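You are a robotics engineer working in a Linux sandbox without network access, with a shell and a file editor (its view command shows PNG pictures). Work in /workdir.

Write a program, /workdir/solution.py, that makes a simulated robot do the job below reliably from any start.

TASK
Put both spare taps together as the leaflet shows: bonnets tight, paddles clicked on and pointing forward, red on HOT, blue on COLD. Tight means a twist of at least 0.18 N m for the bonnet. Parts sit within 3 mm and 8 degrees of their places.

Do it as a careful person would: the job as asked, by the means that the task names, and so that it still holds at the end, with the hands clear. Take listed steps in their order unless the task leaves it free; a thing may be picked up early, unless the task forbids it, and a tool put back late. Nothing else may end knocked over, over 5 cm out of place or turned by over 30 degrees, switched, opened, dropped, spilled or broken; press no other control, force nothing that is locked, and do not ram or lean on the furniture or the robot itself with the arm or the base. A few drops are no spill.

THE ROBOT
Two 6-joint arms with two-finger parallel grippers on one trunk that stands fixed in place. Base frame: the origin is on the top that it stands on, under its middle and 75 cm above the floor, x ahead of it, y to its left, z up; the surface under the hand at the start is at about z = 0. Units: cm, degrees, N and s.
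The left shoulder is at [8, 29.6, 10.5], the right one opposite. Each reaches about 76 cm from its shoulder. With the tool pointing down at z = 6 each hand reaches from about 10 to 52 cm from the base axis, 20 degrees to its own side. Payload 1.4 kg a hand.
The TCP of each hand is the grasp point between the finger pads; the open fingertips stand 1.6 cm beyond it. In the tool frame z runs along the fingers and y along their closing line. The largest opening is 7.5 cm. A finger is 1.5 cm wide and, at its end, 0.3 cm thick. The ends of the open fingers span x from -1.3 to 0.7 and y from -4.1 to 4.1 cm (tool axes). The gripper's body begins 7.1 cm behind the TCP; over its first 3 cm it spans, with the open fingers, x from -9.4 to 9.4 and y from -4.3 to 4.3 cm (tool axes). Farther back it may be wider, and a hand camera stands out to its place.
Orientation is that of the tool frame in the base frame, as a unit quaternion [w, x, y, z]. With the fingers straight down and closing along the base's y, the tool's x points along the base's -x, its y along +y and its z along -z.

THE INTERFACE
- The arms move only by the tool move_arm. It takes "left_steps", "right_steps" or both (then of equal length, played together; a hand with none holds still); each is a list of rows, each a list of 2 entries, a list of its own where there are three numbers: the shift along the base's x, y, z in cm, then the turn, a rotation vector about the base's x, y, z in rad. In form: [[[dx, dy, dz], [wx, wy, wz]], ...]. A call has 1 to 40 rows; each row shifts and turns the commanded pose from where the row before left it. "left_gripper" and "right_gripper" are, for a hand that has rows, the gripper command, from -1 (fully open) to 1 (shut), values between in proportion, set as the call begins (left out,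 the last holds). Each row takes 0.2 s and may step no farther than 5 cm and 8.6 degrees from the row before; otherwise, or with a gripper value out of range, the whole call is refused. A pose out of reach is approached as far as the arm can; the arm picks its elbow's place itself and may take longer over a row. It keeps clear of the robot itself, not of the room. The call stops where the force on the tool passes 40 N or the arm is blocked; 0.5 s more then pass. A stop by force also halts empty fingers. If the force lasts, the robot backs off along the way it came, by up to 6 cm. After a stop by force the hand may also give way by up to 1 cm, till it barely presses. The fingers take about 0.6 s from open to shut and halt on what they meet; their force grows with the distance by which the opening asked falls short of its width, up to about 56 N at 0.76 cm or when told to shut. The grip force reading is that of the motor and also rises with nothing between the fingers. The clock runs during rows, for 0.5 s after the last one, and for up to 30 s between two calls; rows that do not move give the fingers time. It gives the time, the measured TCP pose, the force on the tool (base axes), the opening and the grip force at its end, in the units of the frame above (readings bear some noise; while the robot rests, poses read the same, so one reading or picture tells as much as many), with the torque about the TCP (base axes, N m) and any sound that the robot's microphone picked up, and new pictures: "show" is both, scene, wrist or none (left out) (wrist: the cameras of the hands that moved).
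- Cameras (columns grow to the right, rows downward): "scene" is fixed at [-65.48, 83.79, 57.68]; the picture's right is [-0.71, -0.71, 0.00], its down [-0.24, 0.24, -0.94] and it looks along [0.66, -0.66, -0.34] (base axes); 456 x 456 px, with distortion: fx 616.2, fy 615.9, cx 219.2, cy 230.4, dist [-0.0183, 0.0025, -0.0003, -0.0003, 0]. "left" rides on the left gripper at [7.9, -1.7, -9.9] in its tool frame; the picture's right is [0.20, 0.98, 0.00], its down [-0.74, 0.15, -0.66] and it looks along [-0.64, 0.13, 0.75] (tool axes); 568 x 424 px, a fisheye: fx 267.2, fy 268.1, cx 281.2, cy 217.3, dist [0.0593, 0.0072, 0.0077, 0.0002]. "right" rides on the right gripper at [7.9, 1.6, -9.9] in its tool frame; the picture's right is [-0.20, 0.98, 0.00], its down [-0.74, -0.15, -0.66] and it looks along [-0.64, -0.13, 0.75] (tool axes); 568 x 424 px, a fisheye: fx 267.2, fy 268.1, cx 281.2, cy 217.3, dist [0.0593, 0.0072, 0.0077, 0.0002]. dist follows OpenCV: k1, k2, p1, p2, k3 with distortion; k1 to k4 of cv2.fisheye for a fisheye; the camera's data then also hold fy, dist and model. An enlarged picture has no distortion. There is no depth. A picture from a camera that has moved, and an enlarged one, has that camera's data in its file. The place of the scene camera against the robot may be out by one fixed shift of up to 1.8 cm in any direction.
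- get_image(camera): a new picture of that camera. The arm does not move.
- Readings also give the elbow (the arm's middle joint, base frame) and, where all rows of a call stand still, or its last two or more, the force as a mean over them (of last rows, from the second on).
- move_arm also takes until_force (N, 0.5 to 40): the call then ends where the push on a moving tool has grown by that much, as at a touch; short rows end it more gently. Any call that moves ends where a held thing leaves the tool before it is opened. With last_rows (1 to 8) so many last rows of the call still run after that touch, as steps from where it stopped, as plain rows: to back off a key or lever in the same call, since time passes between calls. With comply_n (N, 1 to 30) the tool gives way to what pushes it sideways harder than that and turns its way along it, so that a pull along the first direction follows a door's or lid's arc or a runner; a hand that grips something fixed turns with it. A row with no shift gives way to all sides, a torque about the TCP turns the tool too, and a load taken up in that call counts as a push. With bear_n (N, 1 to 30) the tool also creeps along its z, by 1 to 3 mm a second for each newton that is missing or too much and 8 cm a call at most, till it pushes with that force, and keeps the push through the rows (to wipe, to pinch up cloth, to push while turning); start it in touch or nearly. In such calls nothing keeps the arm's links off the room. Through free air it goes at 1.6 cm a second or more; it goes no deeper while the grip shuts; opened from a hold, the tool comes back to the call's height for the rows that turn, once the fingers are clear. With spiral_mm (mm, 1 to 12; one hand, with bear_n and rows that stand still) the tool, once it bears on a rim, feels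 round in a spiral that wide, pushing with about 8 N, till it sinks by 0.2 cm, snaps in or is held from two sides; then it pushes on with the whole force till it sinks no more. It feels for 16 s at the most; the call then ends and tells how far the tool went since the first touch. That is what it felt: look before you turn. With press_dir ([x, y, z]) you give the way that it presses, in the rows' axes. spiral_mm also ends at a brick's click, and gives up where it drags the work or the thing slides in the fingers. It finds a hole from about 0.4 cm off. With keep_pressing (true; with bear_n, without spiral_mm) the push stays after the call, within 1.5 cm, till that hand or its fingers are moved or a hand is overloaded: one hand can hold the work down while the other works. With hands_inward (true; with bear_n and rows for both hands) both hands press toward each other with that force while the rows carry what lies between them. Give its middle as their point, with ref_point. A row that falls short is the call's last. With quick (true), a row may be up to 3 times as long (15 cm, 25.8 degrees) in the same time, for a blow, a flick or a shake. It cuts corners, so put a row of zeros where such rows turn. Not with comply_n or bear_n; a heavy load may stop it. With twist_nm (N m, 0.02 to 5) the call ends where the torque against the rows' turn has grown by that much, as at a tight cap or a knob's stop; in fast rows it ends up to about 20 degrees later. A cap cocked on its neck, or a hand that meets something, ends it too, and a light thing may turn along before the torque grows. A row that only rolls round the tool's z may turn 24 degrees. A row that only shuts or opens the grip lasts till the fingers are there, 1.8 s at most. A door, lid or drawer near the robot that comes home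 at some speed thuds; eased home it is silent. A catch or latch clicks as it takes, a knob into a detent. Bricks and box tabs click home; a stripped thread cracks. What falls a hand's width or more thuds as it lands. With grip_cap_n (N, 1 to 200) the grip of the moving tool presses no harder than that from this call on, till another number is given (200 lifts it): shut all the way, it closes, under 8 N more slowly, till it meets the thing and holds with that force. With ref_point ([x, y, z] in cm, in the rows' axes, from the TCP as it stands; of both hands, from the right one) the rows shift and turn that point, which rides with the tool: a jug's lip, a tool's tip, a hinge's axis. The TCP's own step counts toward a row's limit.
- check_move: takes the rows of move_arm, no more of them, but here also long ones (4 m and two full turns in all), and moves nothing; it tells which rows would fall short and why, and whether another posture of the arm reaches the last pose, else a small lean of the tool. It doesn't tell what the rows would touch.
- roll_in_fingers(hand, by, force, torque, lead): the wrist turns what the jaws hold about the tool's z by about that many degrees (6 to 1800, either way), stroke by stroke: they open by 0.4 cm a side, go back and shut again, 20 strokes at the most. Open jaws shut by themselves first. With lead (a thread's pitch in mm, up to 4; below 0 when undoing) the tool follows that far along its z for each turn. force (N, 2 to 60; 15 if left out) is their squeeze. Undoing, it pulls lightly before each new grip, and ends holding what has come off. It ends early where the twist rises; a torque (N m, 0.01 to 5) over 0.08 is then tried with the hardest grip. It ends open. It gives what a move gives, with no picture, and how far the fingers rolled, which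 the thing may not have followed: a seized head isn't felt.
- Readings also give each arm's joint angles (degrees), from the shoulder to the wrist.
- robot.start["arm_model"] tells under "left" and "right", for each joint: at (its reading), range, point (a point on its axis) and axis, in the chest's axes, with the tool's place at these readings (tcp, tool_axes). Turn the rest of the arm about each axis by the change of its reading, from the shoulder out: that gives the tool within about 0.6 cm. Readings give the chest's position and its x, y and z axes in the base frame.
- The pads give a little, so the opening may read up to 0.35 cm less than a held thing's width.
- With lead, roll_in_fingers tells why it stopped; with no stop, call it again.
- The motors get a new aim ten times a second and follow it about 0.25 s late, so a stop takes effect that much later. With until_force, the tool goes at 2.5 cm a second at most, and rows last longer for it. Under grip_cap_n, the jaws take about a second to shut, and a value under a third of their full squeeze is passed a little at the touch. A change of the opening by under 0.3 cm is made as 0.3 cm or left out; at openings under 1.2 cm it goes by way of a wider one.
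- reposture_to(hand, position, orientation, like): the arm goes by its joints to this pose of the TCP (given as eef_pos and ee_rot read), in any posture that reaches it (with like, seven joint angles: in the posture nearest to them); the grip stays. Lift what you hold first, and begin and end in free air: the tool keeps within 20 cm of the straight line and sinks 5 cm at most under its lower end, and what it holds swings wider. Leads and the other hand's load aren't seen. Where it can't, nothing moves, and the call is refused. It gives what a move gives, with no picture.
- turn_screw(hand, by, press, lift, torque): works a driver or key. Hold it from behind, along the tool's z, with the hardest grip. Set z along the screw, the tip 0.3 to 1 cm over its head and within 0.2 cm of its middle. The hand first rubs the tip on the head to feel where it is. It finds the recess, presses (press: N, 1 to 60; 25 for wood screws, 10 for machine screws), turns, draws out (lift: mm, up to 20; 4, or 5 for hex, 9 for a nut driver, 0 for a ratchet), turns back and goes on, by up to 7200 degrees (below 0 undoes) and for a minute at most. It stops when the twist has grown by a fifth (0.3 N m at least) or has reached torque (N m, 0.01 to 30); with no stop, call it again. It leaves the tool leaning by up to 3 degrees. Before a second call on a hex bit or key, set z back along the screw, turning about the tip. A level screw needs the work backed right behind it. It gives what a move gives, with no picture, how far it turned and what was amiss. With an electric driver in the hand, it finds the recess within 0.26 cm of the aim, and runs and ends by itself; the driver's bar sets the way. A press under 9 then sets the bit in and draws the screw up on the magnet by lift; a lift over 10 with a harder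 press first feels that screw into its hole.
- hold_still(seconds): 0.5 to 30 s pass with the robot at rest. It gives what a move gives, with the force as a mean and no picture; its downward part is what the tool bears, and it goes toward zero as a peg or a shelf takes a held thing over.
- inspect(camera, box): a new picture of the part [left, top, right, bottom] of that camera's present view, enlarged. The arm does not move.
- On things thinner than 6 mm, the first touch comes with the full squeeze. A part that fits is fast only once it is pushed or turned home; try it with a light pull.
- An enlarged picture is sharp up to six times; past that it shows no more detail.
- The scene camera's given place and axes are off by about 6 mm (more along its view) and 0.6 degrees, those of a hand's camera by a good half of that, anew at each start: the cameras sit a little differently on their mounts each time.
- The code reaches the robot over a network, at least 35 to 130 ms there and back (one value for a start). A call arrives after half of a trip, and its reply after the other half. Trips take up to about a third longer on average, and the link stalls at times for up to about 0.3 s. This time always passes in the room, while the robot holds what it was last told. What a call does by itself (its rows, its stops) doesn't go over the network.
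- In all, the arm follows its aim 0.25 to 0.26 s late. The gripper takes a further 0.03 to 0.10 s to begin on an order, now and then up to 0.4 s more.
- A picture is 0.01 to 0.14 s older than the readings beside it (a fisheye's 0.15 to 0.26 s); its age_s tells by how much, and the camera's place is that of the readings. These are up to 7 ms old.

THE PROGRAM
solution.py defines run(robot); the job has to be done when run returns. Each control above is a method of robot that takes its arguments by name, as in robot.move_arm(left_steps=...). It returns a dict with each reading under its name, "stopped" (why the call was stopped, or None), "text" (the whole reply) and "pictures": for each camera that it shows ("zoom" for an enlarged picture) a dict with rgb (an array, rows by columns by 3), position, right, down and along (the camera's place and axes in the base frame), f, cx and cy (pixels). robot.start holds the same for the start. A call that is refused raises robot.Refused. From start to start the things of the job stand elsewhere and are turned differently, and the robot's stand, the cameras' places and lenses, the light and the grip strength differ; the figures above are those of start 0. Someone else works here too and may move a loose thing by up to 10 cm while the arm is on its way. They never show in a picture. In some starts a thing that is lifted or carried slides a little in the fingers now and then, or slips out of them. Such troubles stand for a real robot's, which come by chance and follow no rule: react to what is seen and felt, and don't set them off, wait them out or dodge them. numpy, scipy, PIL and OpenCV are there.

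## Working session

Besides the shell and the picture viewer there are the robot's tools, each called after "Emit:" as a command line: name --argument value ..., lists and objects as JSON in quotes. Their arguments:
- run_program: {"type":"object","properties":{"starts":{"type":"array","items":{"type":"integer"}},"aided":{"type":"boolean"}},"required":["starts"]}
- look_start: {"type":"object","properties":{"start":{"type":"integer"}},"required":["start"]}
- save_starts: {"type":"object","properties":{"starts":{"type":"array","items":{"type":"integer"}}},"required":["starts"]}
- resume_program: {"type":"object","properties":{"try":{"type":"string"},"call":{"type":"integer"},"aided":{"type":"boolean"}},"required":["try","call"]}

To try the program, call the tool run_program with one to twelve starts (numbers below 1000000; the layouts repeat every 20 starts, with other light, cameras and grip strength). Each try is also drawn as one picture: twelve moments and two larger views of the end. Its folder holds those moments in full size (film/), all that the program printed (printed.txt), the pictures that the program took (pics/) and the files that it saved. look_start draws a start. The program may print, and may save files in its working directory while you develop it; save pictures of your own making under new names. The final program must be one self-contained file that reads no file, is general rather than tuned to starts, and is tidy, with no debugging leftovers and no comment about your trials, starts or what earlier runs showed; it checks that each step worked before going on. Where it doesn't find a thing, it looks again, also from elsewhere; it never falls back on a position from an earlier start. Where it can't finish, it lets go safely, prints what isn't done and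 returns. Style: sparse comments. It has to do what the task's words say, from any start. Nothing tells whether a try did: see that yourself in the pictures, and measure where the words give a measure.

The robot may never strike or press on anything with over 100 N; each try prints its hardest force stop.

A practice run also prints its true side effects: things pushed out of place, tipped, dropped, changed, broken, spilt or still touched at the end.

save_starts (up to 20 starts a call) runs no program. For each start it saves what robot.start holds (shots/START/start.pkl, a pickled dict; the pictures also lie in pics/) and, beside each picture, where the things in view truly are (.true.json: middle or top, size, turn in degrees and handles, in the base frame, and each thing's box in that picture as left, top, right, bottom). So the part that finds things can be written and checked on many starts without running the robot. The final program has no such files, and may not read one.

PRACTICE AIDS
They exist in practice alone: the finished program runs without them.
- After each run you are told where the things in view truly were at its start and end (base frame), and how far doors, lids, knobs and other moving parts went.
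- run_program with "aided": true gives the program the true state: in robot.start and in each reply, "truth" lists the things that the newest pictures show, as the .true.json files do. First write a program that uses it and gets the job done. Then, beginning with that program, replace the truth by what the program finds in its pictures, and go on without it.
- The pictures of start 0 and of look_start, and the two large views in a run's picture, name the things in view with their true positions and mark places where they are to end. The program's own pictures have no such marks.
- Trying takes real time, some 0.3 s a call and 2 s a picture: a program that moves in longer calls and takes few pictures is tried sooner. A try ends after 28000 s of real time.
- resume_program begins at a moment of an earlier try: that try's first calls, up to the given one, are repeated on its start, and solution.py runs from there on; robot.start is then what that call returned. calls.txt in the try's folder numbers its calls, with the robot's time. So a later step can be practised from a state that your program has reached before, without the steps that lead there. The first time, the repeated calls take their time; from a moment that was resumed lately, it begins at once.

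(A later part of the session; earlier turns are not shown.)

```bash
cd /workdir; cat src/f_find.py
```

```text
# ---------------------------------------------------------------- finding things

TINTS = {"orange": (0.48, -0.03), "red": (0.66, -0.36), "blue": (-0.42, -0.12), "plain": (-0.04, 0.0), "green": (-0.1, 0.13)}


def tint_names(colours):
    return np.array(list(TINTS))[norm(colours[..., None, :2] - np.array(list(TINTS.values()))).argmin(-1)]


def area(view, T, xs, ys, z):
    """The pixels that show a level rectangle, and its pixels per cm."""
    corners = apply(T, [(xs[i], ys[j], z) for i, j in ((0, 0), (1, 0), (1, 1), (0, 1))])
    pixels = view.project(corners).clip(-2000, 2000).astype(np.int32)
    return cv2.fillPoly(np.zeros(view.rgb.shape[:2], np.uint8), [pixels], 1) > 0, view.scale(corners.mean(0))


def erase_board(view, scene):
    """Mutes the edges of the board and the labels, and wipes off all lettering, which looks much like a spring."""
    view.known, view.cache = np.zeros((*view.rgb.shape[:2], 2), np.float32), {}
    edges = np.vstack([TAG, BOARD, BOARD - [0, 0, 0.35, 0, 0, 0, 0], moved(scene.holder_on_board, LABELS)])
    for edge in moved(scene.board, edges[::4]):
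        ends = view.project(edge[:3] + np.outer((-0.45, 0.45), edge[3:6]))
        if view.inside(ends, -20).all():
            a = 2 * heading(ends[1] - ends[0])
            cv2.line(view.known, *ends.round().astype(int).tolist(), (-np.cos(a), -np.sin(a)), int(0.2 * view.scale(edge[:3])) + 9)
    label, scale = area(view, scene.board, (-12.15, -10.75), (-2.9, 2.9), BOARD_TOP)
    if label.sum() > 200:
        size = 2 * int(0.3 * scale) + 3
        paper = label & (cv2.medianBlur(view.rgb, size).mean(2) > 0.65 * np.percentile(view.rgb[label].mean(1), 80))
        wiped = cv2.morphologyEx(view.rgb, cv2.MORPH_CLOSE, np.ones((size // 2, size // 2)))
        view.rgb = np.where(paper[..., None], wiped, view.rgb)
    for s in (1, -1):
        label, scale = area(view, scene.holder, (-4.55, -2.8), (2.4 * s, 7.6 * s), PLATE_TOP)
        if label.sum() > 200:
            wiped = cv2.morphologyEx(view.rgb, cv2.MORPH_OPEN, np.ones((2 * int(0.2 * scale) + 3,) * 2))
            view.rgb = np.where(label[..., None], wiped, view.rgb)


def seeds(view, scene, blocks):
    """Pixels round which sharp edges run all ways that the board does not explain, or colour shows."""
    step = 0.16
    frame = np.array([(0, 0), (1, 0), (0, 1), (1, 1)]) * view.size
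    corners = apply(inv(scene.board), view.on_plane(frame, BOARD_TOP))[:, :2].clip((-24, -50), (14.5, 50))
    x, y = np.meshgrid(*(np.arange(a, b + step, step) for a, b in zip(corners.min(0), corners.max(0))))
    points = apply(scene.board, np.dstack([x, y, np.full(x.shape, BOARD_TOP)]))
    uv = view.project(points)
    free = view.inside(uv) & ~scene.on_robot(points)
    studs = [s for thing in scene.studs() for s in thing.solids]
    free[free] = ~hidden(points[free], view.eye, view.blocks + blocks + studs, 0.3)
    labelled = np.all(np.abs(apply(inv(scene.holder), view.on_plane(uv, PLATE_TOP))[..., :2] + (3.7, 0)) < (1.2, 8.1), -1)
    coloured = free & ~labelled & (norm(chroma(view.sample(uv, 1.5))) > 0.35)
    busy = 0.15 * cv2.GaussianBlur(1.0 * coloured, (0, 0), 0.8 / step)
    for sigma in (1.0, 1.5):
        grain = view.grain(sigma, fine=True)
        edges = view.sample(uv, 0, np.dstack([grain, norm(grain)]) * (norm(grain) ** 2)[..., None])
        edges = cv2.GaussianBlur(edges * free[..., None], (0, 0), 0.55 / step)
        busy += (edges[..., 2] - 0.75 * norm(edges[..., :2])) / 2
    peaks = (busy >= cv2.dilate(busy, np.ones((11, 11)))) & (busy > 0.05)
    return uv[peaks][np.argsort(-busy[peaks])[:24]]


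def refine(view, kind, T, doubt, blocks=(), reaches=(8, 6, 4, 3, 3)):
    """Fits a resting thing. doubt is in its place (level, in height), its yaw and its tilt."""
    level, height, yaw, tilt = doubt
    if kind.round and abs(T[2, 2]) > 0.9:
        yaw = 1e-3
    spread = carried(inv(T) @ pose(p=apply(T, kind.middle)), [level, level, height, tilt, tilt, yaw])
    return fit([view], kind.shape, T, spread, reaches, blocks)[0]


def slid(view, shape, T, middle, reach, blocks=()):
    """A pose shifted on the level by up to about reach, to where the shape meets the picture's edges best."""
    centre = apply(T, middle)
    scale = view.scale(centre)
    sigma = (1.0 if shape.wiry else 2.0) + 0.5 * (scale > 35)
    shift, support = view.slide(shape, T, 8 * np.ceil(reach * scale / 8), blocks, sigma)
    return shifted(T, view.on_plane(view.project(centre) + shift, centre[2]) - centre), support


def judged(view, kind, T, blocks):
    agreement = view.agreement(kind.shape, T, blocks, kind.shape.blur)
    uv = view.outline(kind.shape, T, blocks)[1]
    spots = len(np.unique(np.round(uv / (0.14 * view.scale(T[:3, 3]))), axis=0))
    return Thing(kind, T, agreement.mean(), (agreement.mean() - kind.least + 0.15) * spots * (0.5 if kind.shape.wiry else 1))


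def match(view, scene, kind, pixel, lean, blocks):
    """The Thing of a kind, resting at a lean, that best explains the edges near a pixel, or None."""
    point = scene.grounded(view.on_plane(pixel, scene.floor(view.on_plane(pixel, 1.0)) + min(kind.height / 2, 1.3)))
    tries = [slid(view, kind.shape, kind.resting(R, point), kind.middle, kind.radius + 0.2, blocks) for R in kind.postures(lean)]
    found = []
    for T, support in sorted(tries, key=lambda pair: -pair[1])[:14 if kind.shape is CUP else 3]:
        if support > 0.6 * kind.least:
            centre = apply(T, kind.middle)
            lift = scene.floor(apply(T, kind.grips[1] * UP)) - point[2]
            T = shifted(T, view.on_plane(view.project(centre), centre[2] + lift) - centre)
            T = slid(view, kind.shape, T, kind.middle, 0.3, blocks)[0]
            T = refine(view, kind, T, (0.5, 0.12, 0.15, 0.002 if kind.round else 0.05), blocks, (12, 9, 6, 4, 3)[2 * kind.round:])
            thing = judged(view, kind, T, blocks)
            if thing.score > kind.least and covers(view, thing, pixel, 0.4):
                tint = tint_names(view.tint(kind.shape, T, blocks))
                if tint == kind.tint or (tint, kind.shape) in (("green", STEM), ("green", SPRING)):
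                    found.append(thing)
    return strongest(found)


def covers(view, thing, pixel, margin):
    return hidden(view.on_plane(pixel, -1.0)[None], view.eye, thing.solids, margin)[0]


def shown(view, thing, blocks):
    """The share of a thing that a view would show."""
    points = apply(thing.T, thing.kind.skin)
    return np.mean(view.inside(view.project(points)) & ~hidden(points, view.eye, view.blocks + blocks, 0.0))


def sight(view, scene, wanted=None):
    """All the parts that an enlarged view shows. A wanted kind is looked for on the holder's plate as well."""
    erase_board(view, scene)
    found, blocks = [], scene.blocks()
    for pixel in seeds(view, scene, blocks[1:] if wanted else blocks):
        if any(covers(view, thing, pixel, 0.25) for thing in found):
            continue
        patch = pixel + 0.6 * view.scale(view.on_plane(pixel, 1.0)) * np.mgrid[-1:1:7j, -1:1:7j].reshape(2, -1).T
        names = tint_names(chroma(view.sample(patch, 1.5)))
        tints = [t for t in ("orange", "red", "blue") if np.mean(names == t) > 0.15] or ["plain"]
        kinds = [kind for kind in KINDS.values() if kind.tint in tints]
        if wanted and scene.floor(view.on_plane(pixel, PLATE_TOP), 0.5) == PLATE_TOP:
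            kinds = [wanted]
        hiding = blocks + [s for thing in found for s in thing.solids]
        best = None
        for lying in (False, True):
            if best is None or best.score < best.kind.least + 0.15:
                best = strongest([best] + [match(view, scene, kind, pixel, lean, hiding)
                                           for kind in kinds for lean in kind.leans if (np.sin(lean) > 0.5) == lying])
        if best and scene.floor(best.middle) == PLATE_TOP and best.score < best.kind.least + 0.13:
            continue
        if best and not any(norm(best.middle - other.middle) < 1.0 for other in found + scene.studs()):
            found.append(best)
    return [t for t in found if (shown(view, t, blocks) > 0.6 or t.evidence > 45) and not scene.on_robot(t.middle)]


def relocate(view, scene, thing, reach):
    """A resting thing as a close view shows it near where it was, or None."""
    kind, T = thing.kind, thing.T
    erase_board(view, scene)
    blocks = scene.blocks() + [s for other in scene.things if other is not thing and other.score > 0.6 for s in other.solids]
    T = slid(view, kind.shape, T, kind.middle, reach, blocks)[0]
    T = refine(view, kind, T, (0.5, 0.05 if kind.shape.wiry else 0.2, 0.15, 0.002 if kind.round else 0.06), blocks)
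    seen = judged(view, kind, T, blocks)
    return seen if seen.score > max(0.75 * kind.least, 0.31) else None


def find_held(view, arm, lifted, blocks=()):
    """Measures how the part sits in the fingers. Tells whether it was seen.

    Closing on it may have moved it on the level; once lifted, it may have slid down or swung.
    Its size in the picture tells its distance, except for the spring's.
    """
    tool, kind = arm.pose, arm.held.kind
    shape = Squeezed(CUP, (arm.opening + 0.04) / kind.width) if kind.shape is CUP else kind.shape
    pivot, before = pose(tool_turn(yaw_of(tool)), apply(tool, (0, 0, 1.15))), tool @ arm.held.T
    doubt = [0.15, 0.02, 0.15] if not shape.wiry else [0.015, 0.02, 0.1] if lifted else [0.15, 0.02, 0.015]
    tilt = np.array([0.5, 0.3 if shape.wiry else 2 if lifted else 0.7, 1 if kind.round else 5]) * DEG

    def score(T, blur=shape.blur):
        return view.support(shape, T, blocks, blur)

    def fitted(T, reaches):
        return fit([view], shape, T, carried(inv(T) @ pivot, [*doubt, *tilt]), reaches, blocks)[0]

    found = [before if lifted and shape.wiry else fitted(before, (7, 5, 4, 3))]
    if shape.wiry or not lifted or score(found[0]) < arm.held.score - 0.06:
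        shifts = np.outer(np.arange(-1.2, 1.21, 0.075), UP) if lifted else np.outer(np.arange(-0.45, 0.46, 0.075), pivot[:3, 0])
        swings = np.array([0, 4, -4, 9, -9, 15, -15, 22, -22, 30, -30, 39, -39] if lifted else [0]) * DEG
        ways = [(shifted(about(pivot, [0, swing, 0]) @ before, shift), 0.08 * norm(shift) + 0.3 * abs(swing))
                for shift in shifts for swing in swings]
        ways.sort(key=lambda way: way[1] - score(way[0], shape.blur if shape.wiry else 3.0))
        found += [fitted(T, (7, 5, 4, 3)) for T, _ in ways[:1]] if shape.wiry else [
            fitted(fitted(T, (14, 10, 7)), (5, 4, 3)) for T, _ in ways[:3]]
    T = max(found, key=lambda T: score(T) + 0.04 * (lifted and T is found[0]))
    if score(T) < 0.8 * kind.least:
        return False
    arm.held.T, arm.held.score = inv(tool) @ T, score(T)
    return True


def find_tap(view, scene, name, tap, blocks):
    """The pose of a tap's foot, from a close view of its body or, once that is on, of its bonnet; or None."""
    fitted = scene.fitted[name]
    shape, height = (BONNET, KINDS["bonnet"].seat) if KINDS["bonnet"] in fitted else (TAP, 0.0)
    blocks = blocks + [s for kind in fitted if kind.shape is not shape for s in placed(shifted(tap, kind.seat * UP), kind.shape.solids)]
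    T = slid(view, shape, shifted(tap, height * UP), (0, 0, 6.5 - height), 0.6, blocks)[0]
    T = fit([view], shape, T, [0.5, 0.5, 0.07, 0.003, 0.003, 0.001], (8, 6, 4, 3, 3), blocks)[0]
    if view.support(shape, T, blocks, 1.5) < 0.45:
        return None
    return pose(tap[:3, :3], apply(T, (0, 0, 6.5 - height)) - 6.5 * UP)


def find_bonnet(view, name, tap):
    """The pose of a tap's foot and the height of its bonnet, wherever that is on the thread."""
    blocks, tries = placed(shifted(tap, KINDS["valve stem"].seat * UP), STEM.solids), []
    for z in np.arange(5.94, 7.0, 0.08):
        both = Shape([moved(pose(p=z * UP), BONNET.fixed), TAP.fixed], [(1.69, z, z + 2.55), *TAP.walls])
        T = slid(view, both, shifted(tap, -tap[2, 3] * UP), 7 * UP, 0.5, blocks)[0]
        T = fit([view], both, T, [0.2, 0.2, 0.03, 0.001, 0.001, 0.001], (6, 4, 3), blocks)[0]
        tries.append((view.support(both, T, blocks, 1.5), z, T))
    support, z, T = max(tries, key=lambda found: found[0])
    if support < 0.45:
        raise Trouble(f"the {name} bonnet is not to be seen")
    return T, z


def find_on_tap(view, scene, kind, name, tap):
    """A part of a kind that sits on a tap, upright or askew, or None."""
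    blocks, wiry = scene.mouth(name, tap), kind.shape.wiry
    askew = [turn(a * UP) @ [t * DEG, 0, 0] for t in (10, 20, 30, 40) for a in np.arange(12) * np.pi / 6]
    # The tap's rim can pass for a spring, so a low one has to show against the stem's plain disc.
    bare = wiry and view.support(kind.shape, shifted(tap, kind.seat * UP), blocks) < 0.1
    found = []
    for tilts, step, least in (([np.zeros(3)], 0.15, max(kind.least, 0.35 + 0.1 * bare)), (askew, 0.4, 0.5)):
        feet = [tap @ pose(turn(np.pi * UP), z * UP) for z in np.arange(kind.seat + 1.5 * bare, kind.entry + 0.1, step)]
        poses = [about(shifted(T, kind.middle[2] * UP), tilt) @ T for T in feet for tilt in tilts]
        tries = [slid(view, kind.shape, T, kind.middle, 0.2 if len(tilts) == 1 else 0.4, blocks) for T in poses]
        tries = [judged(view, kind, T, blocks) for T, _ in sorted(tries, key=lambda pair: -pair[1])[:12]]
        for thing in sorted(tries, key=lambda thing: -thing.evidence)[:3]:
            doubt = (0.1, 0.1, 0.15, 0.01) if wiry else (0.15, 0.15, 0.15, 0.03 if len(tilts) == 1 else 0.1)
            seen = judged(view, kind, refine(view, kind, thing.T, doubt, blocks, (12, 8, 6, 4, 3)[2 * wiry:]), blocks)
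            if seen.score > least and tint_names(view.tint(kind.shape, seen.T, blocks)) == kind.tint:
                found.append(seen)
        if found and (wiry or strongest(found).score > 0.7):
            break
    return strongest(found)
```

```bash
cd /workdir; cat src/h_job.py
```

```text
# ---------------------------------------------------------------- looking round

FRAMES = ([88, 2, 296, 210], [272, 2, 480, 210], [180, 150, 388, 358])


class Explorer:
    """Moves the arms about, keeps them calibrated, and finds the parts."""

    def __init__(self, robot):
        self.link = Link(robot)
        self.arms = [Arm(self.link, name) for name in ("right", "left")]
        self.calibration = Calibration(self.arms)
        self.scene = Scene(self.calibration)
        self.router = Router(self.scene)
        self.sightings = {arm: 0 for arm in self.arms}
        self.sweeps = 0
        self.lost = None  # where a part that has gone missing was last

    def perch(self, arm, swing, radius=21.0, z=16.0, roll=0):
        """An upright pose, swung by so many degrees toward the other arm."""
        return arm.unpolar(np.r_[-arm.side * swing * DEG, radius, z, roll * DEG, 0, 0, 0])

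    def park(self, arm):
        goal = self.perch(arm, -22, z=14.5)
        if norm(arm.pose[:3, 3] - goal[:3, 3]) > 3:
            arm.move(self.router.route(arm, goal, arm.opening))

    def travel(self, arm, goal, opening=None):
        for other in self.arms:
            if other is not arm:
                self.park(other)
        arm.move(self.router.route(arm, goal, max(arm.opening, opening or 0)), rest=2, opening=opening)

    def rise(self, arm, by=HOVER):
        arm.move(arm.line(self.scene.above(arm, arm.pose, by)))

    def learn(self, arm):
        """Corrects the arm's model by a look at the board."""
        self.calibration.forget_nudge(arm)
        view, landmarks = arm.look(), self.scene.landmarks()
        blocks = arm.load
        see = functools.partial(self.calibration.see_board, arm, view, landmarks, blocks)
        if any(self.sightings.values()):
            settled = self.sightings[arm] > 1
            fitted = (settled and see()) or see(swivel(view, landmarks, self.scene.board, 22 if settled else 45, blocks))
        else:
            match, guess = find_labels(view, (28, -5), (12, 35))
            if match < 0.5:
                return False
            self.calibration.place = np.r_[guess[:2, 3], heading(guess[:3, 0])]
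            fitted = see(guess)
        self.sightings[arm] += fitted
        self.follow_holder(view, blocks)
        return fitted

    def follow_holder(self, view, blocks):
        """Finds the holder anew if its labels are not where they were."""
        labels, holder = Shape([LABELS]), self.scene.holder
        agreement = view.agreement(labels, holder, blocks + self.scene.blocks()[1:])
        if len(agreement) > 90 and agreement.mean() < 0.3:
            match, guess = find_labels(view, holder[:2, 3], (12, 12))
            if match > 0.5:
                T = fit([view], labels, guess, [0.5, 0.5, 0.001, 0.001, 0.001, 0.05], (6, 4, 3, 2), blocks)[0]
                self.scene.holder_on_board = inv(self.scene.board) @ T

    def check_camera(self, arm):
        """Finds how the camera sits on the hand, with the table behind the open fingers."""
        for swing in (-10, 10, -25, 25):
            arm.move(arm.arc(arm.pose, self.perch(arm, swing, z=14.5)), rest=2, opening=7.5)
            views = [arm.look()] + [arm.zoom(apply(arm.pose, (0, s * 3.75, 0.3)), 2.4) for s in (1, -1)]
            if self.calibration.see_fingers(arm, views) > 0.4:
                return
        raise Trouble(f"the {arm.name} camera does not show the fingers")

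    def find_board(self):
        for arm in self.arms:
            for swing in (45, 20, 65, -5, -25):
                arm.move(arm.arc(arm.pose, self.perch(arm, swing)), rest=2)
                if self.learn(arm):
                    return
            arm.move(arm.arc(arm.pose, self.perch(arm, -10, z=14.5)))
        raise Trouble("the tap holder is nowhere to be seen")

    def calibrate(self):
        if not any(self.sightings.values()):
            for arm in self.arms:
                self.check_camera(arm)
            self.find_board()
        for arm in self.arms:
            x, y, _ = apply(self.scene.holder, (-3.5, 0, 0))
            point = np.array([x, np.clip(y, arm.base[1] - 26, arm.base[1] + 26), 0])
            for roll in (0, 35, -35, 15, -15, 50, -50):
                goal = self.router.lookout(arm, point, roll * DEG) if self.sightings[arm] < 3 else None
                if goal is not None:
                    self.travel(arm, goal)
                    self.learn(arm)
        self.calibration.fix_board()

    def sweep(self, cells, least):
        """Yields enlarged views till they have covered the cells, as far as the cameras can."""
        options, roll = [], (0, 30, -30, 55, -55)[self.sweeps % 5]
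        self.sweeps += 1
        perches = [(swing, 20.5, 16) for swing in range(-45, 91, 15)] + [(swing, 28, 14.5) for swing in range(-45, 76, 15)]
        for arm, perch in itertools.product(self.arms, perches):
            T = self.perch(arm, *perch, roll)
            if arm.reaches(T) and self.scene.room(arm, T, self.scene.obstacles(), finger_sweep(0.0, 7.5)) > 1:
                view = View(arm.lens, T @ arm.mount(), placed(T, hand_solids(7.5)))
                uv = view.project(cells)
                shown = ~hidden(cells, view.eye, view.blocks + self.scene.blocks(), 0.4)
                options.append((arm, T, [shown & np.all((uv > np.add(f[:2], 12)) & (uv < np.subtract(f[2:], 12)), 1) for f in FRAMES]))
        unseen, chosen = np.ones(len(cells), bool), []
        while options:
            arm, T, covers = max(options, key=lambda option: (np.any(option[2], 0) & unseen).sum())
            frames = [f for f, cover in zip(FRAMES, covers) if (cover & unseen).sum() >= least]
            if not frames:
                break
            chosen.append((arm, T, frames))
            unseen &= ~np.any(covers, 0)
        chosen.sort(key=lambda c: (-c[0].side, c[0].polar(c[1])[0]))
        for arm, T, frames in chosen:
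            self.travel(arm, T, 7.5)
            self.learn(arm)
            for frame in frames:
                yield arm.enlarge(frame)

    def zone(self, beyond=0):
        """Points a little above the board and the table round it."""
        x, y = np.meshgrid(np.arange(-15 - beyond, 13.5, 1.5), np.arange(-33 - beyond, 41 + beyond, 1.5))
        cells = apply(self.scene.board, np.c_[x.ravel(), y.ravel(), np.zeros(x.size)])
        cells[:, 2] = self.scene.floor(cells) + 0.8
        return cells[~self.scene.on_robot(cells) & ((cells[:, 2] < PLATE_TOP) | (beyond > 0))]

    def survey(self, cells, least, wanted=None, count=0):
        """Maps the parts among the cells, or stops when it knows of so many of a wanted kind."""
        for view in self.sweep(cells, least):
            for thing in sight(view, self.scene, wanted):
                self.scene.enter(thing, close=False)
            if wanted and len(self.scene.likeliest(wanted, count)) == count:
                return

    def glance(self, arm, point):
        """Brings the map up to date round a point below the hand."""
        view = arm.zoom(point, 5.5)
        view.blocks += arm.load
        for thing in sight(view, self.scene):
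            if thing.score > thing.kind.least + 0.05 and norm(thing.middle - point) < 14:
                former = [relocate(view, self.scene, t, 0.6) for t in self.scene.things if t.same(thing)]
                self.scene.enter(strongest([thing, *former]), close=True)

    def relocate(self, arm, thing, reach):
        """Measures a part below the hand anew. One that has gone is struck off the map."""
        seen = relocate(arm.zoom(thing.middle, thing.kind.radius + reach + 0.6), self.scene, thing, reach)
        if seen is None:
            self.scene.things.remove(thing)
            self.scene.ghosts.append(thing)
            self.lost = thing.middle
            raise Trouble(f"the {thing.kind.name} is not where it was")
        thing.T = seen.T


# ---------------------------------------------------------------- the job

# The camera is unsure of a soft or wiry part's distance, so tries at fitting it aim a little nearer and farther.
ASIDES = {CUP: (0.04, 0.1, -0.03), SPRING: (0, 0.15, -0.15)}


def off_rim(G):
    """A pose raised till the fingertips clear the taps' rims."""
    return shifted(G, max(0, RIM + 0.15 - apply(G, FINGERTIP)[:, 2].min()) * UP)


class Job(Explorer):
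    def __init__(self, robot):
        super().__init__(robot)
        self.tight = set()
        self.disturbed = set()  # taps from which a part has been lifted again
        self.setbacks, self.patience = 0, 50

    def due(self):
        return next(filter(self.scene.lacking, KINDS.values()), None)

    def plan(self, kind, source=None):
        return Plan(self.scene, self.arms, kind, self.scene.lacking(kind), source, self.setbacks)

    def choose(self, things, arm=None):
        plans = [(self.plan(thing.kind, thing), thing) for thing in things]
        try:
            return simplest(lambda relays: [plan.pickup(arm, thing, relays) for plan, thing in plans])
        except Trouble:
            for thing in things:
                thing.misses += 2
            raise

    def take(self, kind):
        """Picks up the part of a kind that is easiest to get onto a tap."""
        _, arm, G, _, _, thing = self.choose(self.scene.likeliest(kind, len(self.scene.lacking(kind))))
        self.travel(arm, self.scene.above(arm, G), kind.gape)
        self.learn(arm)
        self.glance(arm, thing.middle)
        thing = next(filter(thing.same, self.scene.things), None)
        if thing is None:
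            raise Trouble(f"what looked like a {kind.name} is something else")
        self.relocate(arm, thing, 0.5)
        _, _, G, held, _, _ = self.choose([thing], arm)
        if np.abs(gap(arm.pose, self.scene.above(arm, G)) * [1, 1, 1, 8, 8, 8]).max() > 1:
            self.travel(arm, self.scene.above(arm, G))
            self.learn(arm)
        grasp = inv(thing.T) @ G
        thing.misses += 1
        arm.move(between(arm.pose, shifted(G, LOW_HOVER * UP)) + [shifted(G, 2 * UP)])
        self.relocate(arm, thing, 0.4)
        self.grasp(arm, thing.T @ grasp, held)
        self.scene.things.remove(thing)
        self.lift(arm)

    def grasp(self, arm, G, held):
        """Lowers the open fingers round a part and shuts them."""
        kind = held.kind
        if arm.lower([shifted(G, 1.3 * UP), G], 5) > 0.45:
            raise Trouble(f"something is in the way of the fingers at the {kind.name}")
        arm.settle(G, 0.12)
        arm.close(kind.force)
        if not arm.grips(kind):
            raise Trouble(f"the fingers missed the {kind.name}")
        arm.held = Thing(kind, shifted(held.T, gap(arm.pose, G)[:3] * [1, 0, 1]))

    def lift(self, arm):
        find_held(arm.eye_load(), arm, lifted=False)
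        self.rise(arm)

    def put_down(self, step):
        arm, kind, T = step.arm, step.held.kind, step.G @ step.held.T
        spot = self.scene.grounded(apply(T, kind.middle))
        self.travel(arm, self.scene.above(arm, step.G))
        self.learn(arm)
        self.glance(arm, spot)
        if any(norm((t.middle - spot)[:2]) < t.kind.radius / 2 + kind.radius + 0.5 for t in self.scene.loose()):
            raise Trouble(f"the place for the {kind.name} is taken")
        find_held(arm.eye_load(), arm, lifted=True)
        G = T @ inv(arm.held.T)
        if not arm.grips(kind) or arm.lower([shifted(G, 3 * UP), shifted(G, 0.8 * UP), shifted(G, -0.15 * UP)], 3) > 1.5:
            raise Trouble(f"the {kind.name} could not be put down")
        arm.open(kind.gape)
        self.scene.enter(Thing(kind, kind.settled(T[:3, :3], spot), evidence=200), close=True)
        self.rise(arm)

    def set_aside(self, arm):
        plan = Plan(self.scene, self.arms, arm.held.kind, TAPS, setbacks=self.setbacks)
        self.put_down(simplest(lambda relays: [plan.putdown(arm, arm.held, -1)]))

    def sight_tap(self, arm, name, tap):
        """Measures the held part and the tap below it in one view. Gives the tap's pose."""
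        kind = arm.held.kind
        low, high = apply(tap, 5.8 * UP), apply(arm.pose @ arm.held.T, kind.middle * [1, 1, 2])
        view = arm.zoom((low + high) / 2, 0.36 * norm(high - low) + 1.6)
        if not (arm.grips(kind) and find_held(view, arm, lifted=True)):
            arm.held.misses += 2
            raise Trouble(f"the {kind.name} does not sit in the fingers as it should")
        tap = find_tap(view, self.scene, name, shifted(tap, -tap[2, 3] * UP), arm.load)
        if tap is None:
            raise Trouble(f"the {name} tap is not to be seen")
        return tap

    def insert(self, step):
        """Brings the held part over its tap, by sight, lowers it till it is guided, and lets go."""
        arm, kind, name = step.arm, step.held.kind, step.tap
        turned = (inv(self.scene.tap(name)) @ step.G @ step.held.T)[:3, :3]
        aside = ASIDES.get(kind.shape, (0, 0, 0))[arm.held.misses % 3] * tool_turn(yaw_of(step.G))[:, 0]

        def over(height):
            return shifted(tap @ pose(turned, height * UP) @ inv(arm.held.T), aside)

        def guided():
            T = inv(tap) @ arm.pose @ arm.held.T
            return T[2, 3] < kind.guided and (kind.shape.wiry or angle(T[:3, 2], UP) < 9 * DEG)

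        tap, self.link.snapped = self.scene.tap(name), False
        start = over(kind.entry + 0.7)
        self.travel(arm, self.scene.above(arm, start, 1.2) if kind.round else shifted(start, 3.0 * arm.side * start[:3, 1]))
        self.learn(arm)
        tap = self.sight_tap(arm, name, self.scene.tap(name))
        if name in self.disturbed:
            self.audit(arm, name, tap)
        self.disturbed.add(name)
        arm.move(arm.line(over(kind.entry + 0.45)) + [over(kind.aim)])
        arm.settle(over(kind.aim))
        for tolerance in (0.055, 0.07, 0.085, 0.1) if kind.round else ():
            tap = self.sight_tap(arm, name, tap)
            miss = gap(over(kind.aim) @ arm.held.T, arm.pose @ arm.held.T)
            if norm(miss[:2]) < tolerance and norm(miss[3:5]) < 2 * DEG:
                break
            arm.move(arm.line(over(kind.aim)))
        arm.lower([over(kind.aim - 0.25), off_rim(over(kind.release))], enough=0.25)
        if kind.firm and arm.held.misses and not guided():
            arm.play([], rest=3, bear_n=8, spiral_mm=3.5, press_dir=[0, 0, -1])
        if not (find_held(arm.eye_load(), arm, lifted=True, blocks=self.scene.mouth(name, tap)) and guided()):
            arm.held.misses += 1
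            raise Trouble(f"the {kind.name} did not go onto the {name} tap")
        if not kind.round:
            self.click(arm)
        self.lost = tap[:3, 3]
        arm.open(kind.gape)
        self.rise(arm, max(2.5, kind.entry + 0.5 - kind.release))
        if not self.check_tap(arm if abs(pitch_of(arm.pose)) < 25 * DEG else self.visit(name, kind.gape), kind, name):
            raise Trouble(f"the {kind.name} is not on the {name} tap")

    def audit(self, arm, name, tap):
        """Makes sure that the part last fitted to a tap has not come off with another."""
        fitted = self.scene.fitted[name]
        self.disturbed.discard(name)
        if not fitted or fitted[-1].shape is BONNET:
            return
        kind = fitted.pop()
        top = apply(tap, min(kind.seat + kind.height, 8.0) * UP)
        view = arm.zoom(top, kind.radius + 1.4)
        view.blocks += arm.load
        if not (hidden(top[None], view.eye, view.blocks, 0.2)[0] or find_on_tap(view, self.scene, kind, name, tap)):
            self.lost = tap[:3, 3]
            raise Trouble(f"the {kind.name} has come off the {name} tap")
        fitted.append(kind)

    def click(self, arm):
        """Presses a paddle till it is heard to snap on."""
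        for force in (20, 26, 32):
            arm.move([shifted(arm.pose, -d * UP) for d in np.arange(0.3, 2.5, 0.3)], rest=0, until_force=force)
            if self.link.snapped:
                return
        arm.held.misses += 1
        raise Trouble("the paddle did not click on")

    def check_tap(self, arm, kind, name):
        """Looks for a part on the tap below the hand. Books it if it sits well, else takes it off again."""
        tap = self.scene.tap(name)
        view = arm.zoom(apply(tap, (-kind.middle[0], 0, 7.8 + (not kind.round))), kind.radius + 1.4)
        found = find_tap(view, self.scene, name, tap, placed(self.scene.seat(kind, name, kind.release), kind.shape.solids))
        tap = found if found is not None and kind.round else tap
        seen = find_on_tap(view, self.scene, kind, name, tap)
        if seen is None:
            return False
        self.lost = None
        low = (inv(tap) @ seen.T)[2, 3] < (kind.seat + 1.2 if kind.shape is CUP else kind.guided)
        if low and angle(seen.T[:3, 2], UP) < (10 if kind.firm else 16) * DEG and (kind.round or self.link.snapped):
            self.scene.fitted[name].append(kind)
            self.disturbed.discard(name)
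            return True
        self.disturbed.add(name)
        R = tool_turn(yaw_of(arm.pose))
        G = off_rim(pose(R, apply(seen.T, kind.grips[0] * UP) - 1.15 * R[:, 2]))
        self.lost = tap[:3, 3]
        self.grasp(arm, G, Thing(kind, pose(align(R.T @ seen.T[:3, 2], R.T @ seen.T[:3, 2] * [1, 0, 1])) @ inv(G) @ seen.T))
        self.lost, arm.held.misses = None, 3
        self.lift(arm)
        return True

    def visit(self, name, gape, roll=0.0):
        """Brings the nearer hand over a tap. Gives its arm."""
        foot = self.scene.tap(name)[:3, 3]
        arm = min(self.arms, key=lambda arm: norm(foot - arm.base))
        self.travel(arm, self.scene.above(arm, pose(tool_turn(heading(foot - arm.base) + roll), foot + 10.5 * UP), 2.0), gape)
        self.learn(arm)
        return arm

    def screw(self, name):
        """Turns a bonnet down its thread, stroke by stroke, and tightens it."""
        kind, gape = KINDS["bonnet"], 4.8
        arm = self.visit(name, gape, 100 * DEG)
        swing = heading(self.scene.tap(name)[:3, 3] - arm.base)

        def measure():
            return find_bonnet(arm.zoom(apply(tap, 7.4 * UP), 2.9), name, tap)

        def grasp(roll):
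            return pose(tool_turn(swing + roll * DEG), apply(tap, (height + 2.6) * UP))

        def stroke(degrees, step, sink=0.0):
            n = int(abs(degrees) / step) + 1
            return [shifted(about(tap, -degrees * t * DEG * UP) @ arm.pose, -sink * t * UP) for t in np.arange(1, n + 1) / n]

        tap = self.scene.tap(name)
        tap, height = measure()
        arm.lower([shifted(grasp(100), 1.8 * UP), grasp(100)], 6)
        for _ in range(9):
            tap, height = measure()
            arm.settle(grasp(100), 0.08)
            arm.close(kind.force)
            if not arm.grips(kind):
                raise Trouble(f"the fingers missed the {name} bonnet")
            if height > 6.62:
                stopped = arm.move(stroke(200, 7), rest=0, bear_n=6, twist_nm=0.25)["stopped"]
            else:
                stopped = arm.move(stroke(200, 7, 0.16), rest=0, twist_nm=0.15)["stopped"]
            arm.open(gape)
            arm.move(arm.arc(arm.pose, grasp(40 if stopped else 100)))
            if stopped:
                break
        else:
            raise Trouble(f"the {name} bonnet does not run home")
        tap, height = measure()
        arm.settle(grasp(40), 0.08)
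        arm.close(45)
        if height > kind.seat + 0.2:
            arm.move(stroke(-60, 7))
            raise Trouble(f"the {name} bonnet binds above its seat")
        stops = []
        while len(stops) < 4 and stops[-2:] != [True, True]:
            stops.append(bool(arm.move(stroke(45, 2.5), rest=0, twist_nm=0.45)["stopped"]))
        arm.open(gape)
        self.rise(arm, 3.5)
        if stops[-2:] != [True, True]:
            raise Trouble(f"the {name} bonnet is not tight yet")
        self.tight.add(name)

    def search(self, kind):
        """Looks for a missing part round where it was last; if none is left on the map, all over."""
        taps, cells = self.scene.lacking(kind), self.zone(9)
        lost, self.lost = self.lost, None
        if len(self.scene.likeliest(kind, 2)) >= len(taps):
            return
        if lost is not None:
            for name in taps:
                if norm((self.scene.tap(name)[:3, 3] - lost)[:2]) < 4 and self.check_tap(self.visit(name, kind.gape), kind, name):
                    return
            self.survey(cells[norm((cells - lost)[:, :2]) < 15], 5, kind, len(taps))
        if not self.scene.likeliest(kind, 1):
            self.survey(cells, 4, kind, 1)
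        if not self.scene.likeliest(kind, 1):
            if not any(self.check_tap(self.visit(name, kind.gape), kind, name) for name in taps):
                self.scene.ghosts = []
                for thing in self.scene.things:
                    thing.misses = 0
                raise Trouble(f"no {kind.name} is to be had")

    def fit(self):
        """Gets one more part onto a tap."""
        kind, done = self.due(), len(self.scene.built())
        for _ in range(14):
            arm = next((arm for arm in self.arms if arm.held), None)
            if arm and (arm.held.kind is not kind or arm.held.misses > 2):
                self.set_aside(arm)
            elif arm:
                plan = self.plan(kind)
                step = simplest(lambda relays: [plan.onward(arm, arm.held, relays if relays < 3 else -1)])
                (self.insert if step.tap else self.put_down)(step)
            elif self.lost is not None or not self.scene.likeliest(kind, 1):
                self.search(kind)
            else:
                self.take(kind)
            if len(self.scene.built()) > done:
                return
        raise Trouble(f"the {kind.name} does not get to a tap")

    def recover(self):
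        """Frees the hands after a step went wrong. A part that is still held stays so."""
        for arm in self.arms:
            if arm.held:
                arm.play([], rest=5)
                if not arm.grips(arm.held.kind):
                    self.lost, arm.held = arm.pose[:3, 3], None
            if arm.shut and not arm.held:
                arm.open(arm.opening + 1.3)
            if arm.pose[2, 3] < 12:
                arm.play(arm.rows(arm.line(self.scene.above(arm, arm.pose))))

    def insist(self, action, *arguments):
        for self.setbacks in range(max(min(self.patience, 16), 4)):
            try:
                if self.setbacks:
                    self.recover()
                return action(*arguments)
            except Trouble as trouble:
                self.patience -= 1
                print(f"{trouble}; trying again")
        raise Trouble("too many setbacks")

    def assemble(self):
        self.insist(self.calibrate)
        self.insist(self.survey, self.zone(), 8)
        while self.due() and self.patience > 0:
            self.insist(self.fit)
            for name in TAPS:
                if KINDS["bonnet"] in self.scene.fitted[name] and name not in self.tight:
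                    self.insist(self.screw, name)

    def leave(self):
        """Puts down whatever is still held and takes the hands away."""
        self.recover()
        for arm in self.arms:
            if arm.held:
                self.set_aside(arm)
            self.park(arm)

    def undone(self):
        missing = [f"{kind.name} on {name}" for kind in KINDS.values() for name in self.scene.lacking(kind)]
        return missing + [f"bonnet tight on {name}" for name in TAPS if name not in self.tight]


def run(robot):
    job = Job(robot)
    for stage in (job.assemble, functools.partial(job.insist, job.leave)):
        try:
            stage()
        except Trouble as trouble:
            print(f"giving up: {trouble}")
    print("not done: " + ", ".join(job.undone()) if job.undone() else "both taps are put together")
```

```bash
cd /workdir; cat src/d_arm.py
```

```text
# ---------------------------------------------------------------- arms

JOINTS = [0, 1, 3, 4, 5, 6]
UPPER, FORE, WRIST, STRAIGHT = 26.41, 25.22, (-4.4, 0, -16.63), 13.74 * DEG
# An arm's unknowns: joint offsets, their slopes, sag at shoulder and elbow, the camera's mount,
# a shift in the base's axes, one in the tool's, and a nudge of the tool that holds only near one posture.
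ARM_DOUBT = np.r_[np.full(6, 2.0 * DEG), np.full(6, 0.007), 0.1 * DEG, 0.3 * DEG,
                  0.4, 0.4, 0.6, np.full(3, 0.4 * DEG), np.full(3, 3.0), 0.2, 0.05, 0.05,
                  np.full(3, 0.1), np.full(3, 0.3 * DEG)]
MOUNT, LOCAL = np.s_[14:20], np.s_[26:32]


def tool_turn(yaw, pitch=0.0):
    """Fingers down, their backs toward yaw; a positive pitch lowers the camera's side."""
    return turn(yaw * UP) @ turn([0, -pitch, 0]) @ DOWN


def yaw_of(T):
    return wrap(heading(T[:3, 1]) - np.pi / 2)


def pitch_of(T):
    fingers = T[:3, 2] @ tool_turn(yaw_of(T))
    return np.arctan2(-fingers[0], fingers[2])


class Arm:
    """One arm: its joint model, corrected by the unknowns x, and its moves in true coordinates."""

    def __init__(self, link, name):
        self.link, self.name, self.side = link, name, SIDE[name]
        model, chest = link.last["arm_model"][name], np.array(link.last["chest position"])
        self.at = np.array(model["at"])[JOINTS] * DEG
        self.range = np.array(model["range"])[JOINTS] * DEG
        self.points = np.array(model["point"])[JOINTS] + chest
        self.axes = unit(np.array(model["axis"])[JOINTS])
        self.tool = pose(turn(rotvec(np.array(model["tool_axes"]).T)), model["tcp"] + chest)
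        self.base = self.points[0] * [1, 1, 0]
        along = unit([-0.6435, 0.1315 * self.side, 0.754])
        down = unit(np.cross(along, [0.2003 * self.side, 0.9797, 0]))
        self.drawn_mount = pose(np.array([np.cross(down, along), down, along]).T, (7.9, -1.645 * self.side, -9.95))
        self.lens = link.last["pictures"][name]
        self.x = np.zeros(len(ARM_DOUBT))
        self.x[13] = 0.3 * DEG
        self.wrist_stop = self.range[3, 1]
        self.held = None  # a Thing, in the tool's axes
        self.shut = False

    def chain(self, q):
        T, axes, points = np.eye(4), [], []
        for a, p, d in zip(self.axes, self.points, q - self.at):
            axes.append(T[:3, :3] @ a)
            points.append(T[:3, :3] @ p + T[:3, 3])
            R = turn(a * d)
            T = T @ pose(R, p - R @ p)
        return T @ self.tool, np.array(axes), np.array(points)

    def true_joints(self, q, x):
        T, axes, points = self.chain(q)
        masses = np.array([1.2, 1.0, 0.5, 0.8])
        middles = np.array([points[1:3].mean(0), points[2:4].mean(0), points[4], apply(T, (0, 0, -10))])
        load = [masses[j - 1:] @ np.cross(middles[j - 1:] - points[j], -0.0981 * UP) @ axes[j] for j in (1, 2)]
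        sag = np.r_[0, x[12] * (load[0] - 5), x[13] * (load[1] - 4.5), 0, 0, 0]
        return q + x[:6] + x[6:12] * (q - [0.5, 0.2, 1.6, 1.2, 1.57, 0.3]) + sag

    def true_pose(self, q, read, x=None):
        x = self.x if x is None else x
        T = self.chain(self.true_joints(q, x))[0] @ inv(self.chain(q)[0]) @ read
        return nudged(shifted(T, x[20:23] + T[:3, :3] @ x[23:26]), x[LOCAL])

    def mount(self, x=None):
        return nudged(self.drawn_mount, (self.x if x is None else x)[MOUNT])

    def angles(self, T):
        """The joint angles of the drawn arm for a pose; beyond its reach, the elbow is straight."""
        wrist = apply(T, WRIST) - self.base
        swing = heading(wrist)
        R = turn(-swing * UP) @ T[:3, :3]
        pitch, aside = np.arctan2(-R[0, 2], -R[2, 2]), np.arcsin(np.clip(R[1, 2], -1, 1))
        roll = heading((turn([0, pitch, 0]) @ turn([aside, 0, 0])).T @ -R[:, 0])
        r = np.hypot(*wrist[:2]) + 7.4 * np.sin(pitch) - 2.0
        z = wrist[2] + 7.4 * np.cos(pitch) - self.points[1, 2]
        bend = (r * r + z * z - UPPER ** 2 - FORE ** 2) / (2 * UPPER * FORE)
        elbow = np.arccos(np.clip(bend, -1, 1))
        shoulder = np.arctan2(r, z) - np.arctan2(FORE * np.sin(elbow), UPPER + FORE * np.cos(elbow))
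        elbow += STRAIGHT
        return np.array([-self.side * swing, shoulder, elbow, pitch - shoulder - elbow + np.pi,
                         np.pi / 2 + self.side * aside, self.side * roll])

    def within(self, q, margin):
        return bool(np.all((q > self.range[:, 0] + margin) & (q < self.range[:, 1] - margin)))

    def reaches(self, T, margin=2.5 * DEG):
        """Whether the joints keep off their ends at a pose, both as they truly stand and as they read."""
        q = self.angles(shifted(T, -self.x[20:23]))
        read = q - self.x[:6]
        return (q[2] > STRAIGHT + 14 * DEG and read[3] < self.wrist_stop - margin
                and self.within(q, margin) and self.within(read, margin))

    def solve(self, T):
        """The joint readings at which the tool truly stands at T."""
        T = nudged(T, -self.x[LOCAL])
        wanted = self.angles(shifted(T, -self.x[20:23] - T[:3, :3] @ self.x[23:26]))
        q = wanted - self.x[:6]
        for _ in range(3):
            q = q + wanted - self.angles(self.chain(self.true_joints(q, self.x))[0])
        if wanted[2] < STRAIGHT + 3 * DEG or not self.within(q, -DEG):
            raise Trouble(f"the {self.name} arm cannot reach {np.round(T[:3, 3], 1)}")
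        return q

    def reading(self, key):
        return self.link.last[f"{self.name}_{key}"]

    @property
    def joints(self):
        return np.array(self.reading("joint angles"))[JOINTS] * DEG

    @property
    def read_pose(self):
        return pose(Rotation.from_quat(np.roll(self.reading("ee_rot"), -1)).as_matrix(), self.reading("eef_pos"))

    @property
    def pose(self):
        return self.true_pose(self.joints, self.read_pose)

    @property
    def opening(self):
        return self.reading("opening")

    def command(self, T):
        """The pose to ask for so that the tool truly stands at T."""
        return self.chain(self.solve(T))[0]

    def steps(self, commands):
        pairs = zip([self.read_pose] + commands, commands)
        return [(b[:3, 3] - a[:3, 3], rotvec(b[:3, :3] @ a[:3, :3].T)) for a, b in pairs]

    def rows(self, path):
        rows = []
        for shift, spin in self.steps([self.command(T) for T in path]):
            n = int(max(norm(shift) / 4.5, norm(spin) / (8.3 * DEG))) + 1
            rows += [[(shift / n).tolist(), (spin / n).tolist()]] * n
        return rows

    def spares_itself(self, path):
        """Asks the robot whether a path, and the room round its end, is clear of its own body."""
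        if min(self.polar(T)[1] for T in path) > 20:
            return True
        end = shifted(path[-1], -self.x[20:23])
        inward = unit((self.base - end[:3, 3]) * [1, 1, 0])
        around = [shifted(end, 0.7 * (inward + s * np.cross(UP, inward))) for s in (1, -1)]
        commands = [self.command(T) for T in path[::-1][::len(path) // 30 + 1][::-1]] + around
        rows = [[shift.tolist(), spin.tolist()] for shift, spin in self.steps(commands)]
        return "body" not in self.link.call("check_move", **{f"{self.name}_steps": rows})["text"]

    def play(self, rows, opening=None, rest=0, **options):
        rows = rows + [[[0, 0, 0], [0, 0, 0]]] * rest
        if opening is not None:
            self.shut = opening == 0
            options[f"{self.name}_gripper"] = float(np.clip(1 - opening / 3.75, -1, 1))
        for i in range(0, len(rows), 40):
            reply = self.link.call("move_arm", **{f"{self.name}_steps": rows[i:i + 40]}, **options)
            if reply["stopped"] or "out of reach" in reply["text"]:
                break
        return reply

    def line(self, goal):
        return between(self.pose, goal)

    def polar(self, T):
        """A pose as swing, radius and height about the arm's base, yaw against the swing, and lean."""
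        p = T[:3, 3] - self.base
        lean = rotvec(T[:3, :3] @ tool_turn(yaw_of(T)).T) @ turn(yaw_of(T) * UP)
        return np.r_[heading(p), np.hypot(*p[:2]), p[2], wrap(yaw_of(T) - heading(p)), lean]

    def unpolar(self, c):
        R = turn((c[0] + c[3]) * UP) @ turn(c[4:]) @ DOWN
        return pose(R, self.base + [c[1] * np.cos(c[0]), c[1] * np.sin(c[0]), c[2]])

    def arc(self, start, goal):
        a, b = self.polar(start), self.polar(goal)
        d = b - a
        span = np.hypot(norm(d[1:3]), d[0] * max(a[1], b[1]))
        n = int(max(span / 2.2, (abs(d[0] + d[3]) + norm(d[4:])) / (5.2 * DEG))) + 1
        return [self.unpolar(a + d * t * t * (3 - 2 * t)) for t in np.arange(1, n + 1) / n]

    def move(self, path, rest=1, **options):
        reply = self.play(self.rows(path), rest=rest, **options)
        if reply["stopped"]:
            if "asked" not in reply["stopped"]:
                raise Trouble(reply["stopped"].split(";")[0])
        elif "bear_n" not in options:
            if "joint 4 at its end" in reply["text"]:
                self.ease_wrist(self.range[3, 1])
            elif "out of reach" not in reply["text"]:
                self.ease_wrist(self.solve(path[-1])[3])
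            if norm(self.pose[:3, 3] - path[-1][:3, 3]) > 2.0:
                raise Trouble(f"the {self.name} arm fell short")
        return reply

    def ease_wrist(self, asked):
        """If the wrist has met its stop short of the angle asked, notes where and takes the excess back."""
        q = self.joints
        if 77 * DEG < q[3] < asked - 2 * DEG:
            self.wrist_stop = q[3] + DEG
            q[3] -= asked - q[3]
            self.play(self.rows([self.true_pose(q, self.chain(q)[0])]))

    def settle(self, goal, within=0.07):
        """Steps toward a pose till the fingertips rest there."""
        for _ in range(2):
            miss = gap(goal, self.pose)
            if norm(miss[:2]) < within and abs(miss[2]) < 2 * within and norm(miss[3:]) < 0.8 * DEG:
                break
            self.move(self.line(goal))

    def lower(self, path, force=4, enough=0.45):
        """Follows a path downward till something lastingly resists. Gives the height left to go."""
        for attempt in range(3):
            z = self.pose[2, 3]
            reply = self.move([T for T in path[:-1] if T[2, 3] < z] + path[-1:], rest=0, until_force=force)
            left = self.pose[2, 3] - path[-1][2, 3]
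            if not reply["stopped"] or left < enough or (attempt and z - self.pose[2, 3] < 0.15):
                break
        return left

    def close(self, force):
        self.play([], opening=0, rest=8, grip_cap_n=force)

    def open(self, opening):
        self.play([], opening=opening, rest=4)
        self.held = None

    def grips(self, kind):
        return 0.62 * kind.width - 0.1 < self.opening < kind.gape - 0.5

    def view(self, picture):
        return View(picture, self.pose @ self.mount(), placed(self.pose, hand_solids(self.opening)))

    @property
    def load(self):
        return placed(self.pose, self.held.solids) if self.held else []

    def look(self):
        return self.view(self.link.call("get_image", camera=self.name)["pictures"][self.name])

    def enlarge(self, frame):
        return self.view(self.link.call("inspect", camera=self.name, box=frame)["pictures"]["zoom"])

    def zoom(self, point, radius):
        """An enlarged view of what lies within a radius of a point."""
        wide = self.view(self.lens)
        half = min(max(44.0, radius * wide.scale(point)), 110.0)
        u, v = np.clip(wide.project(point), half, wide.size - half)
        return self.enlarge([int(u - half), int(v - half), int(u + half), int(v + half)])

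    def eye_load(self):
        return self.zoom(apply(self.pose, self.held.middle), self.held.kind.radius + 0.9)


class Link:
    """The robot with its latest readings."""

    def __init__(self, robot):
        self.robot, self.last = robot, dict(robot.start)
        self.snapped = False  # whether a paddle has been heard to snap on and not to pop off again

    def call(self, name, **arguments):
        try:
            reply = getattr(self.robot, name)(**arguments)
        except self.robot.Refused as refusal:
            raise Trouble(f"{name} was refused: {refusal}") from None
        if name != "check_move":
            self.last.update(reply)
        heard = str(reply.get("heard"))
        if "snap" in heard or "pop" in heard:
            self.snapped = "pop" not in heard
        return reply


class Calibration:
    """A Kalman filter over both arms' unknowns and the board's place (x, y, yaw)."""

    def __init__(self, arms):
        self.arms = arms
        self.place = np.zeros(3)
        self.P = np.diag(np.r_[ARM_DOUBT, ARM_DOUBT, 3.0, 3.0, 0.2] ** 2)
        for arm in arms:
            self.trust_fingertips(arm)

    @property
    def board(self):
        return pose(turn(self.place[2] * UP), (*self.place[:2], 0))

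    def fix_board(self):
        """From now on the board stays where it is reckoned to be, and the arms' unknowns take up the rest."""
        self.P = self.P - self.P[:, -3:] @ np.linalg.solve(self.P[-3:, -3:], self.P[-3:])

    def forget_nudge(self, arm):
        local = self.span(arm)[LOCAL]
        arm.x[LOCAL] = self.P[local] = self.P[:, local] = 0
        self.P[local, local] = ARM_DOUBT[LOCAL] ** 2

    def span(self, arm):
        n = len(ARM_DOUBT)
        return np.r_[np.arange(n) + n * self.arms.index(arm), np.arange(3) + 2 * n]

    def linearize(self, arm, model):
        x = np.r_[arm.x, self.place]
        T = model(x)
        H = np.zeros((6, len(self.P)))
        H[:, self.span(arm)] = np.array([gap(T, model(x + d * 1e-5)) for d in np.eye(len(x))]).T / 1e-5
        return T, H

    def update(self, H, miss, info, slack=(0,) * 6):
        info = np.linalg.solve(np.eye(6) + info * np.square(slack), info)
        gain = self.P @ H.T @ np.linalg.solve(np.eye(6) + info @ H @ self.P @ H.T, info)
        step = gain @ miss
        self.P = self.P - gain @ H @ self.P
        self.P = (self.P + self.P.T) / 2
        for arm in self.arms:
            arm.x = arm.x + step[self.span(arm)[:-3]]
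        self.place = self.place + step[-3:]

    def trust_fingertips(self, arm):
        """In the middle of an arm's reach its fingertips lie near where they are read."""
        q = arm.solve(arm.unpolar(np.r_[-arm.side * 15 * DEG, 25, 5, 0, 0, 0, 0]))
        read = arm.chain(q)[0]
        T, H = self.linearize(arm, lambda x: arm.true_pose(q, read, x[:-3]))
        self.update(H, gap(T, read), np.diag([8.0, 8.0, 8.0, 0, 0, 0]))

    def see_fingers(self, arm, views):
        """Finds the camera's mount from the outline of the open fingers."""
        _, H = self.linearize(arm, lambda x: inv(arm.mount(x[:-3])))
        shape, T = finger_outline(arm.opening), np.eye(4)
        for view in views:
            view.T, view.blocks = arm.mount(), []
        wide, *close = views
        tries = [shifted(T, d * unit(-wide.eye)) for d in (-0.8, -0.4, 0, 0.4, 0.8)]
        (shift, _), T = max(((wide.slide(shape, t, 24), t) for t in tries), key=lambda pair: pair[0][1])
        aim = wide.ray(wide.project(T[:3, 3]) + shift)
        T = pose(p=wide.eye + aim * norm(T[:3, 3] - wide.eye))
        spread = ARM_DOUBT[MOUNT] * [2, 2, 2, 1, 1, 1]
        T, info = fit([wide], shape, T, spread, (8, 5, 3, 2), prior=np.eye(4))
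        if close:
            T, info = fit(close, shape, T, spread, (12, 8, 5, 4), prior=np.eye(4))
        support = min(view.support(shape, T, sigma=1.5) for view in close or [wide])
        if support > 0.4:
            self.update(H, gap(np.eye(4), T), info, np.r_[np.full(3, 0.01), np.full(3, 0.3 * DEG)])
        return support

    def see_board(self, arm, view, shape, blocks=(), guess=None):
        """Fits the board's landmarks in a wide view and learns from them. Tells whether they fitted."""
        q, read = arm.joints, arm.read_pose

        def model(x):
            board = pose(turn(x[-1] * UP), (x[-3], x[-2], 0))
            return inv(arm.true_pose(q, read, x[:-3]) @ arm.mount(x[:-3])) @ board

        expected, H = self.linearize(arm, model)
        expected = view.T @ expected
        start = expected if guess is None else guess
        T, info = fit([view], shape, start, 4 * H @ self.P @ H.T, (12, 10, 8, 6, 4, 3, 2, 2), blocks, expected)
        agreement = view.agreement(shape, T, blocks)
        if len(agreement) < 25 or agreement.mean() < 0.55:
            return False
        self.update(H, gap(expected, T), info)
        view.T = arm.pose @ arm.mount()
        return True
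```

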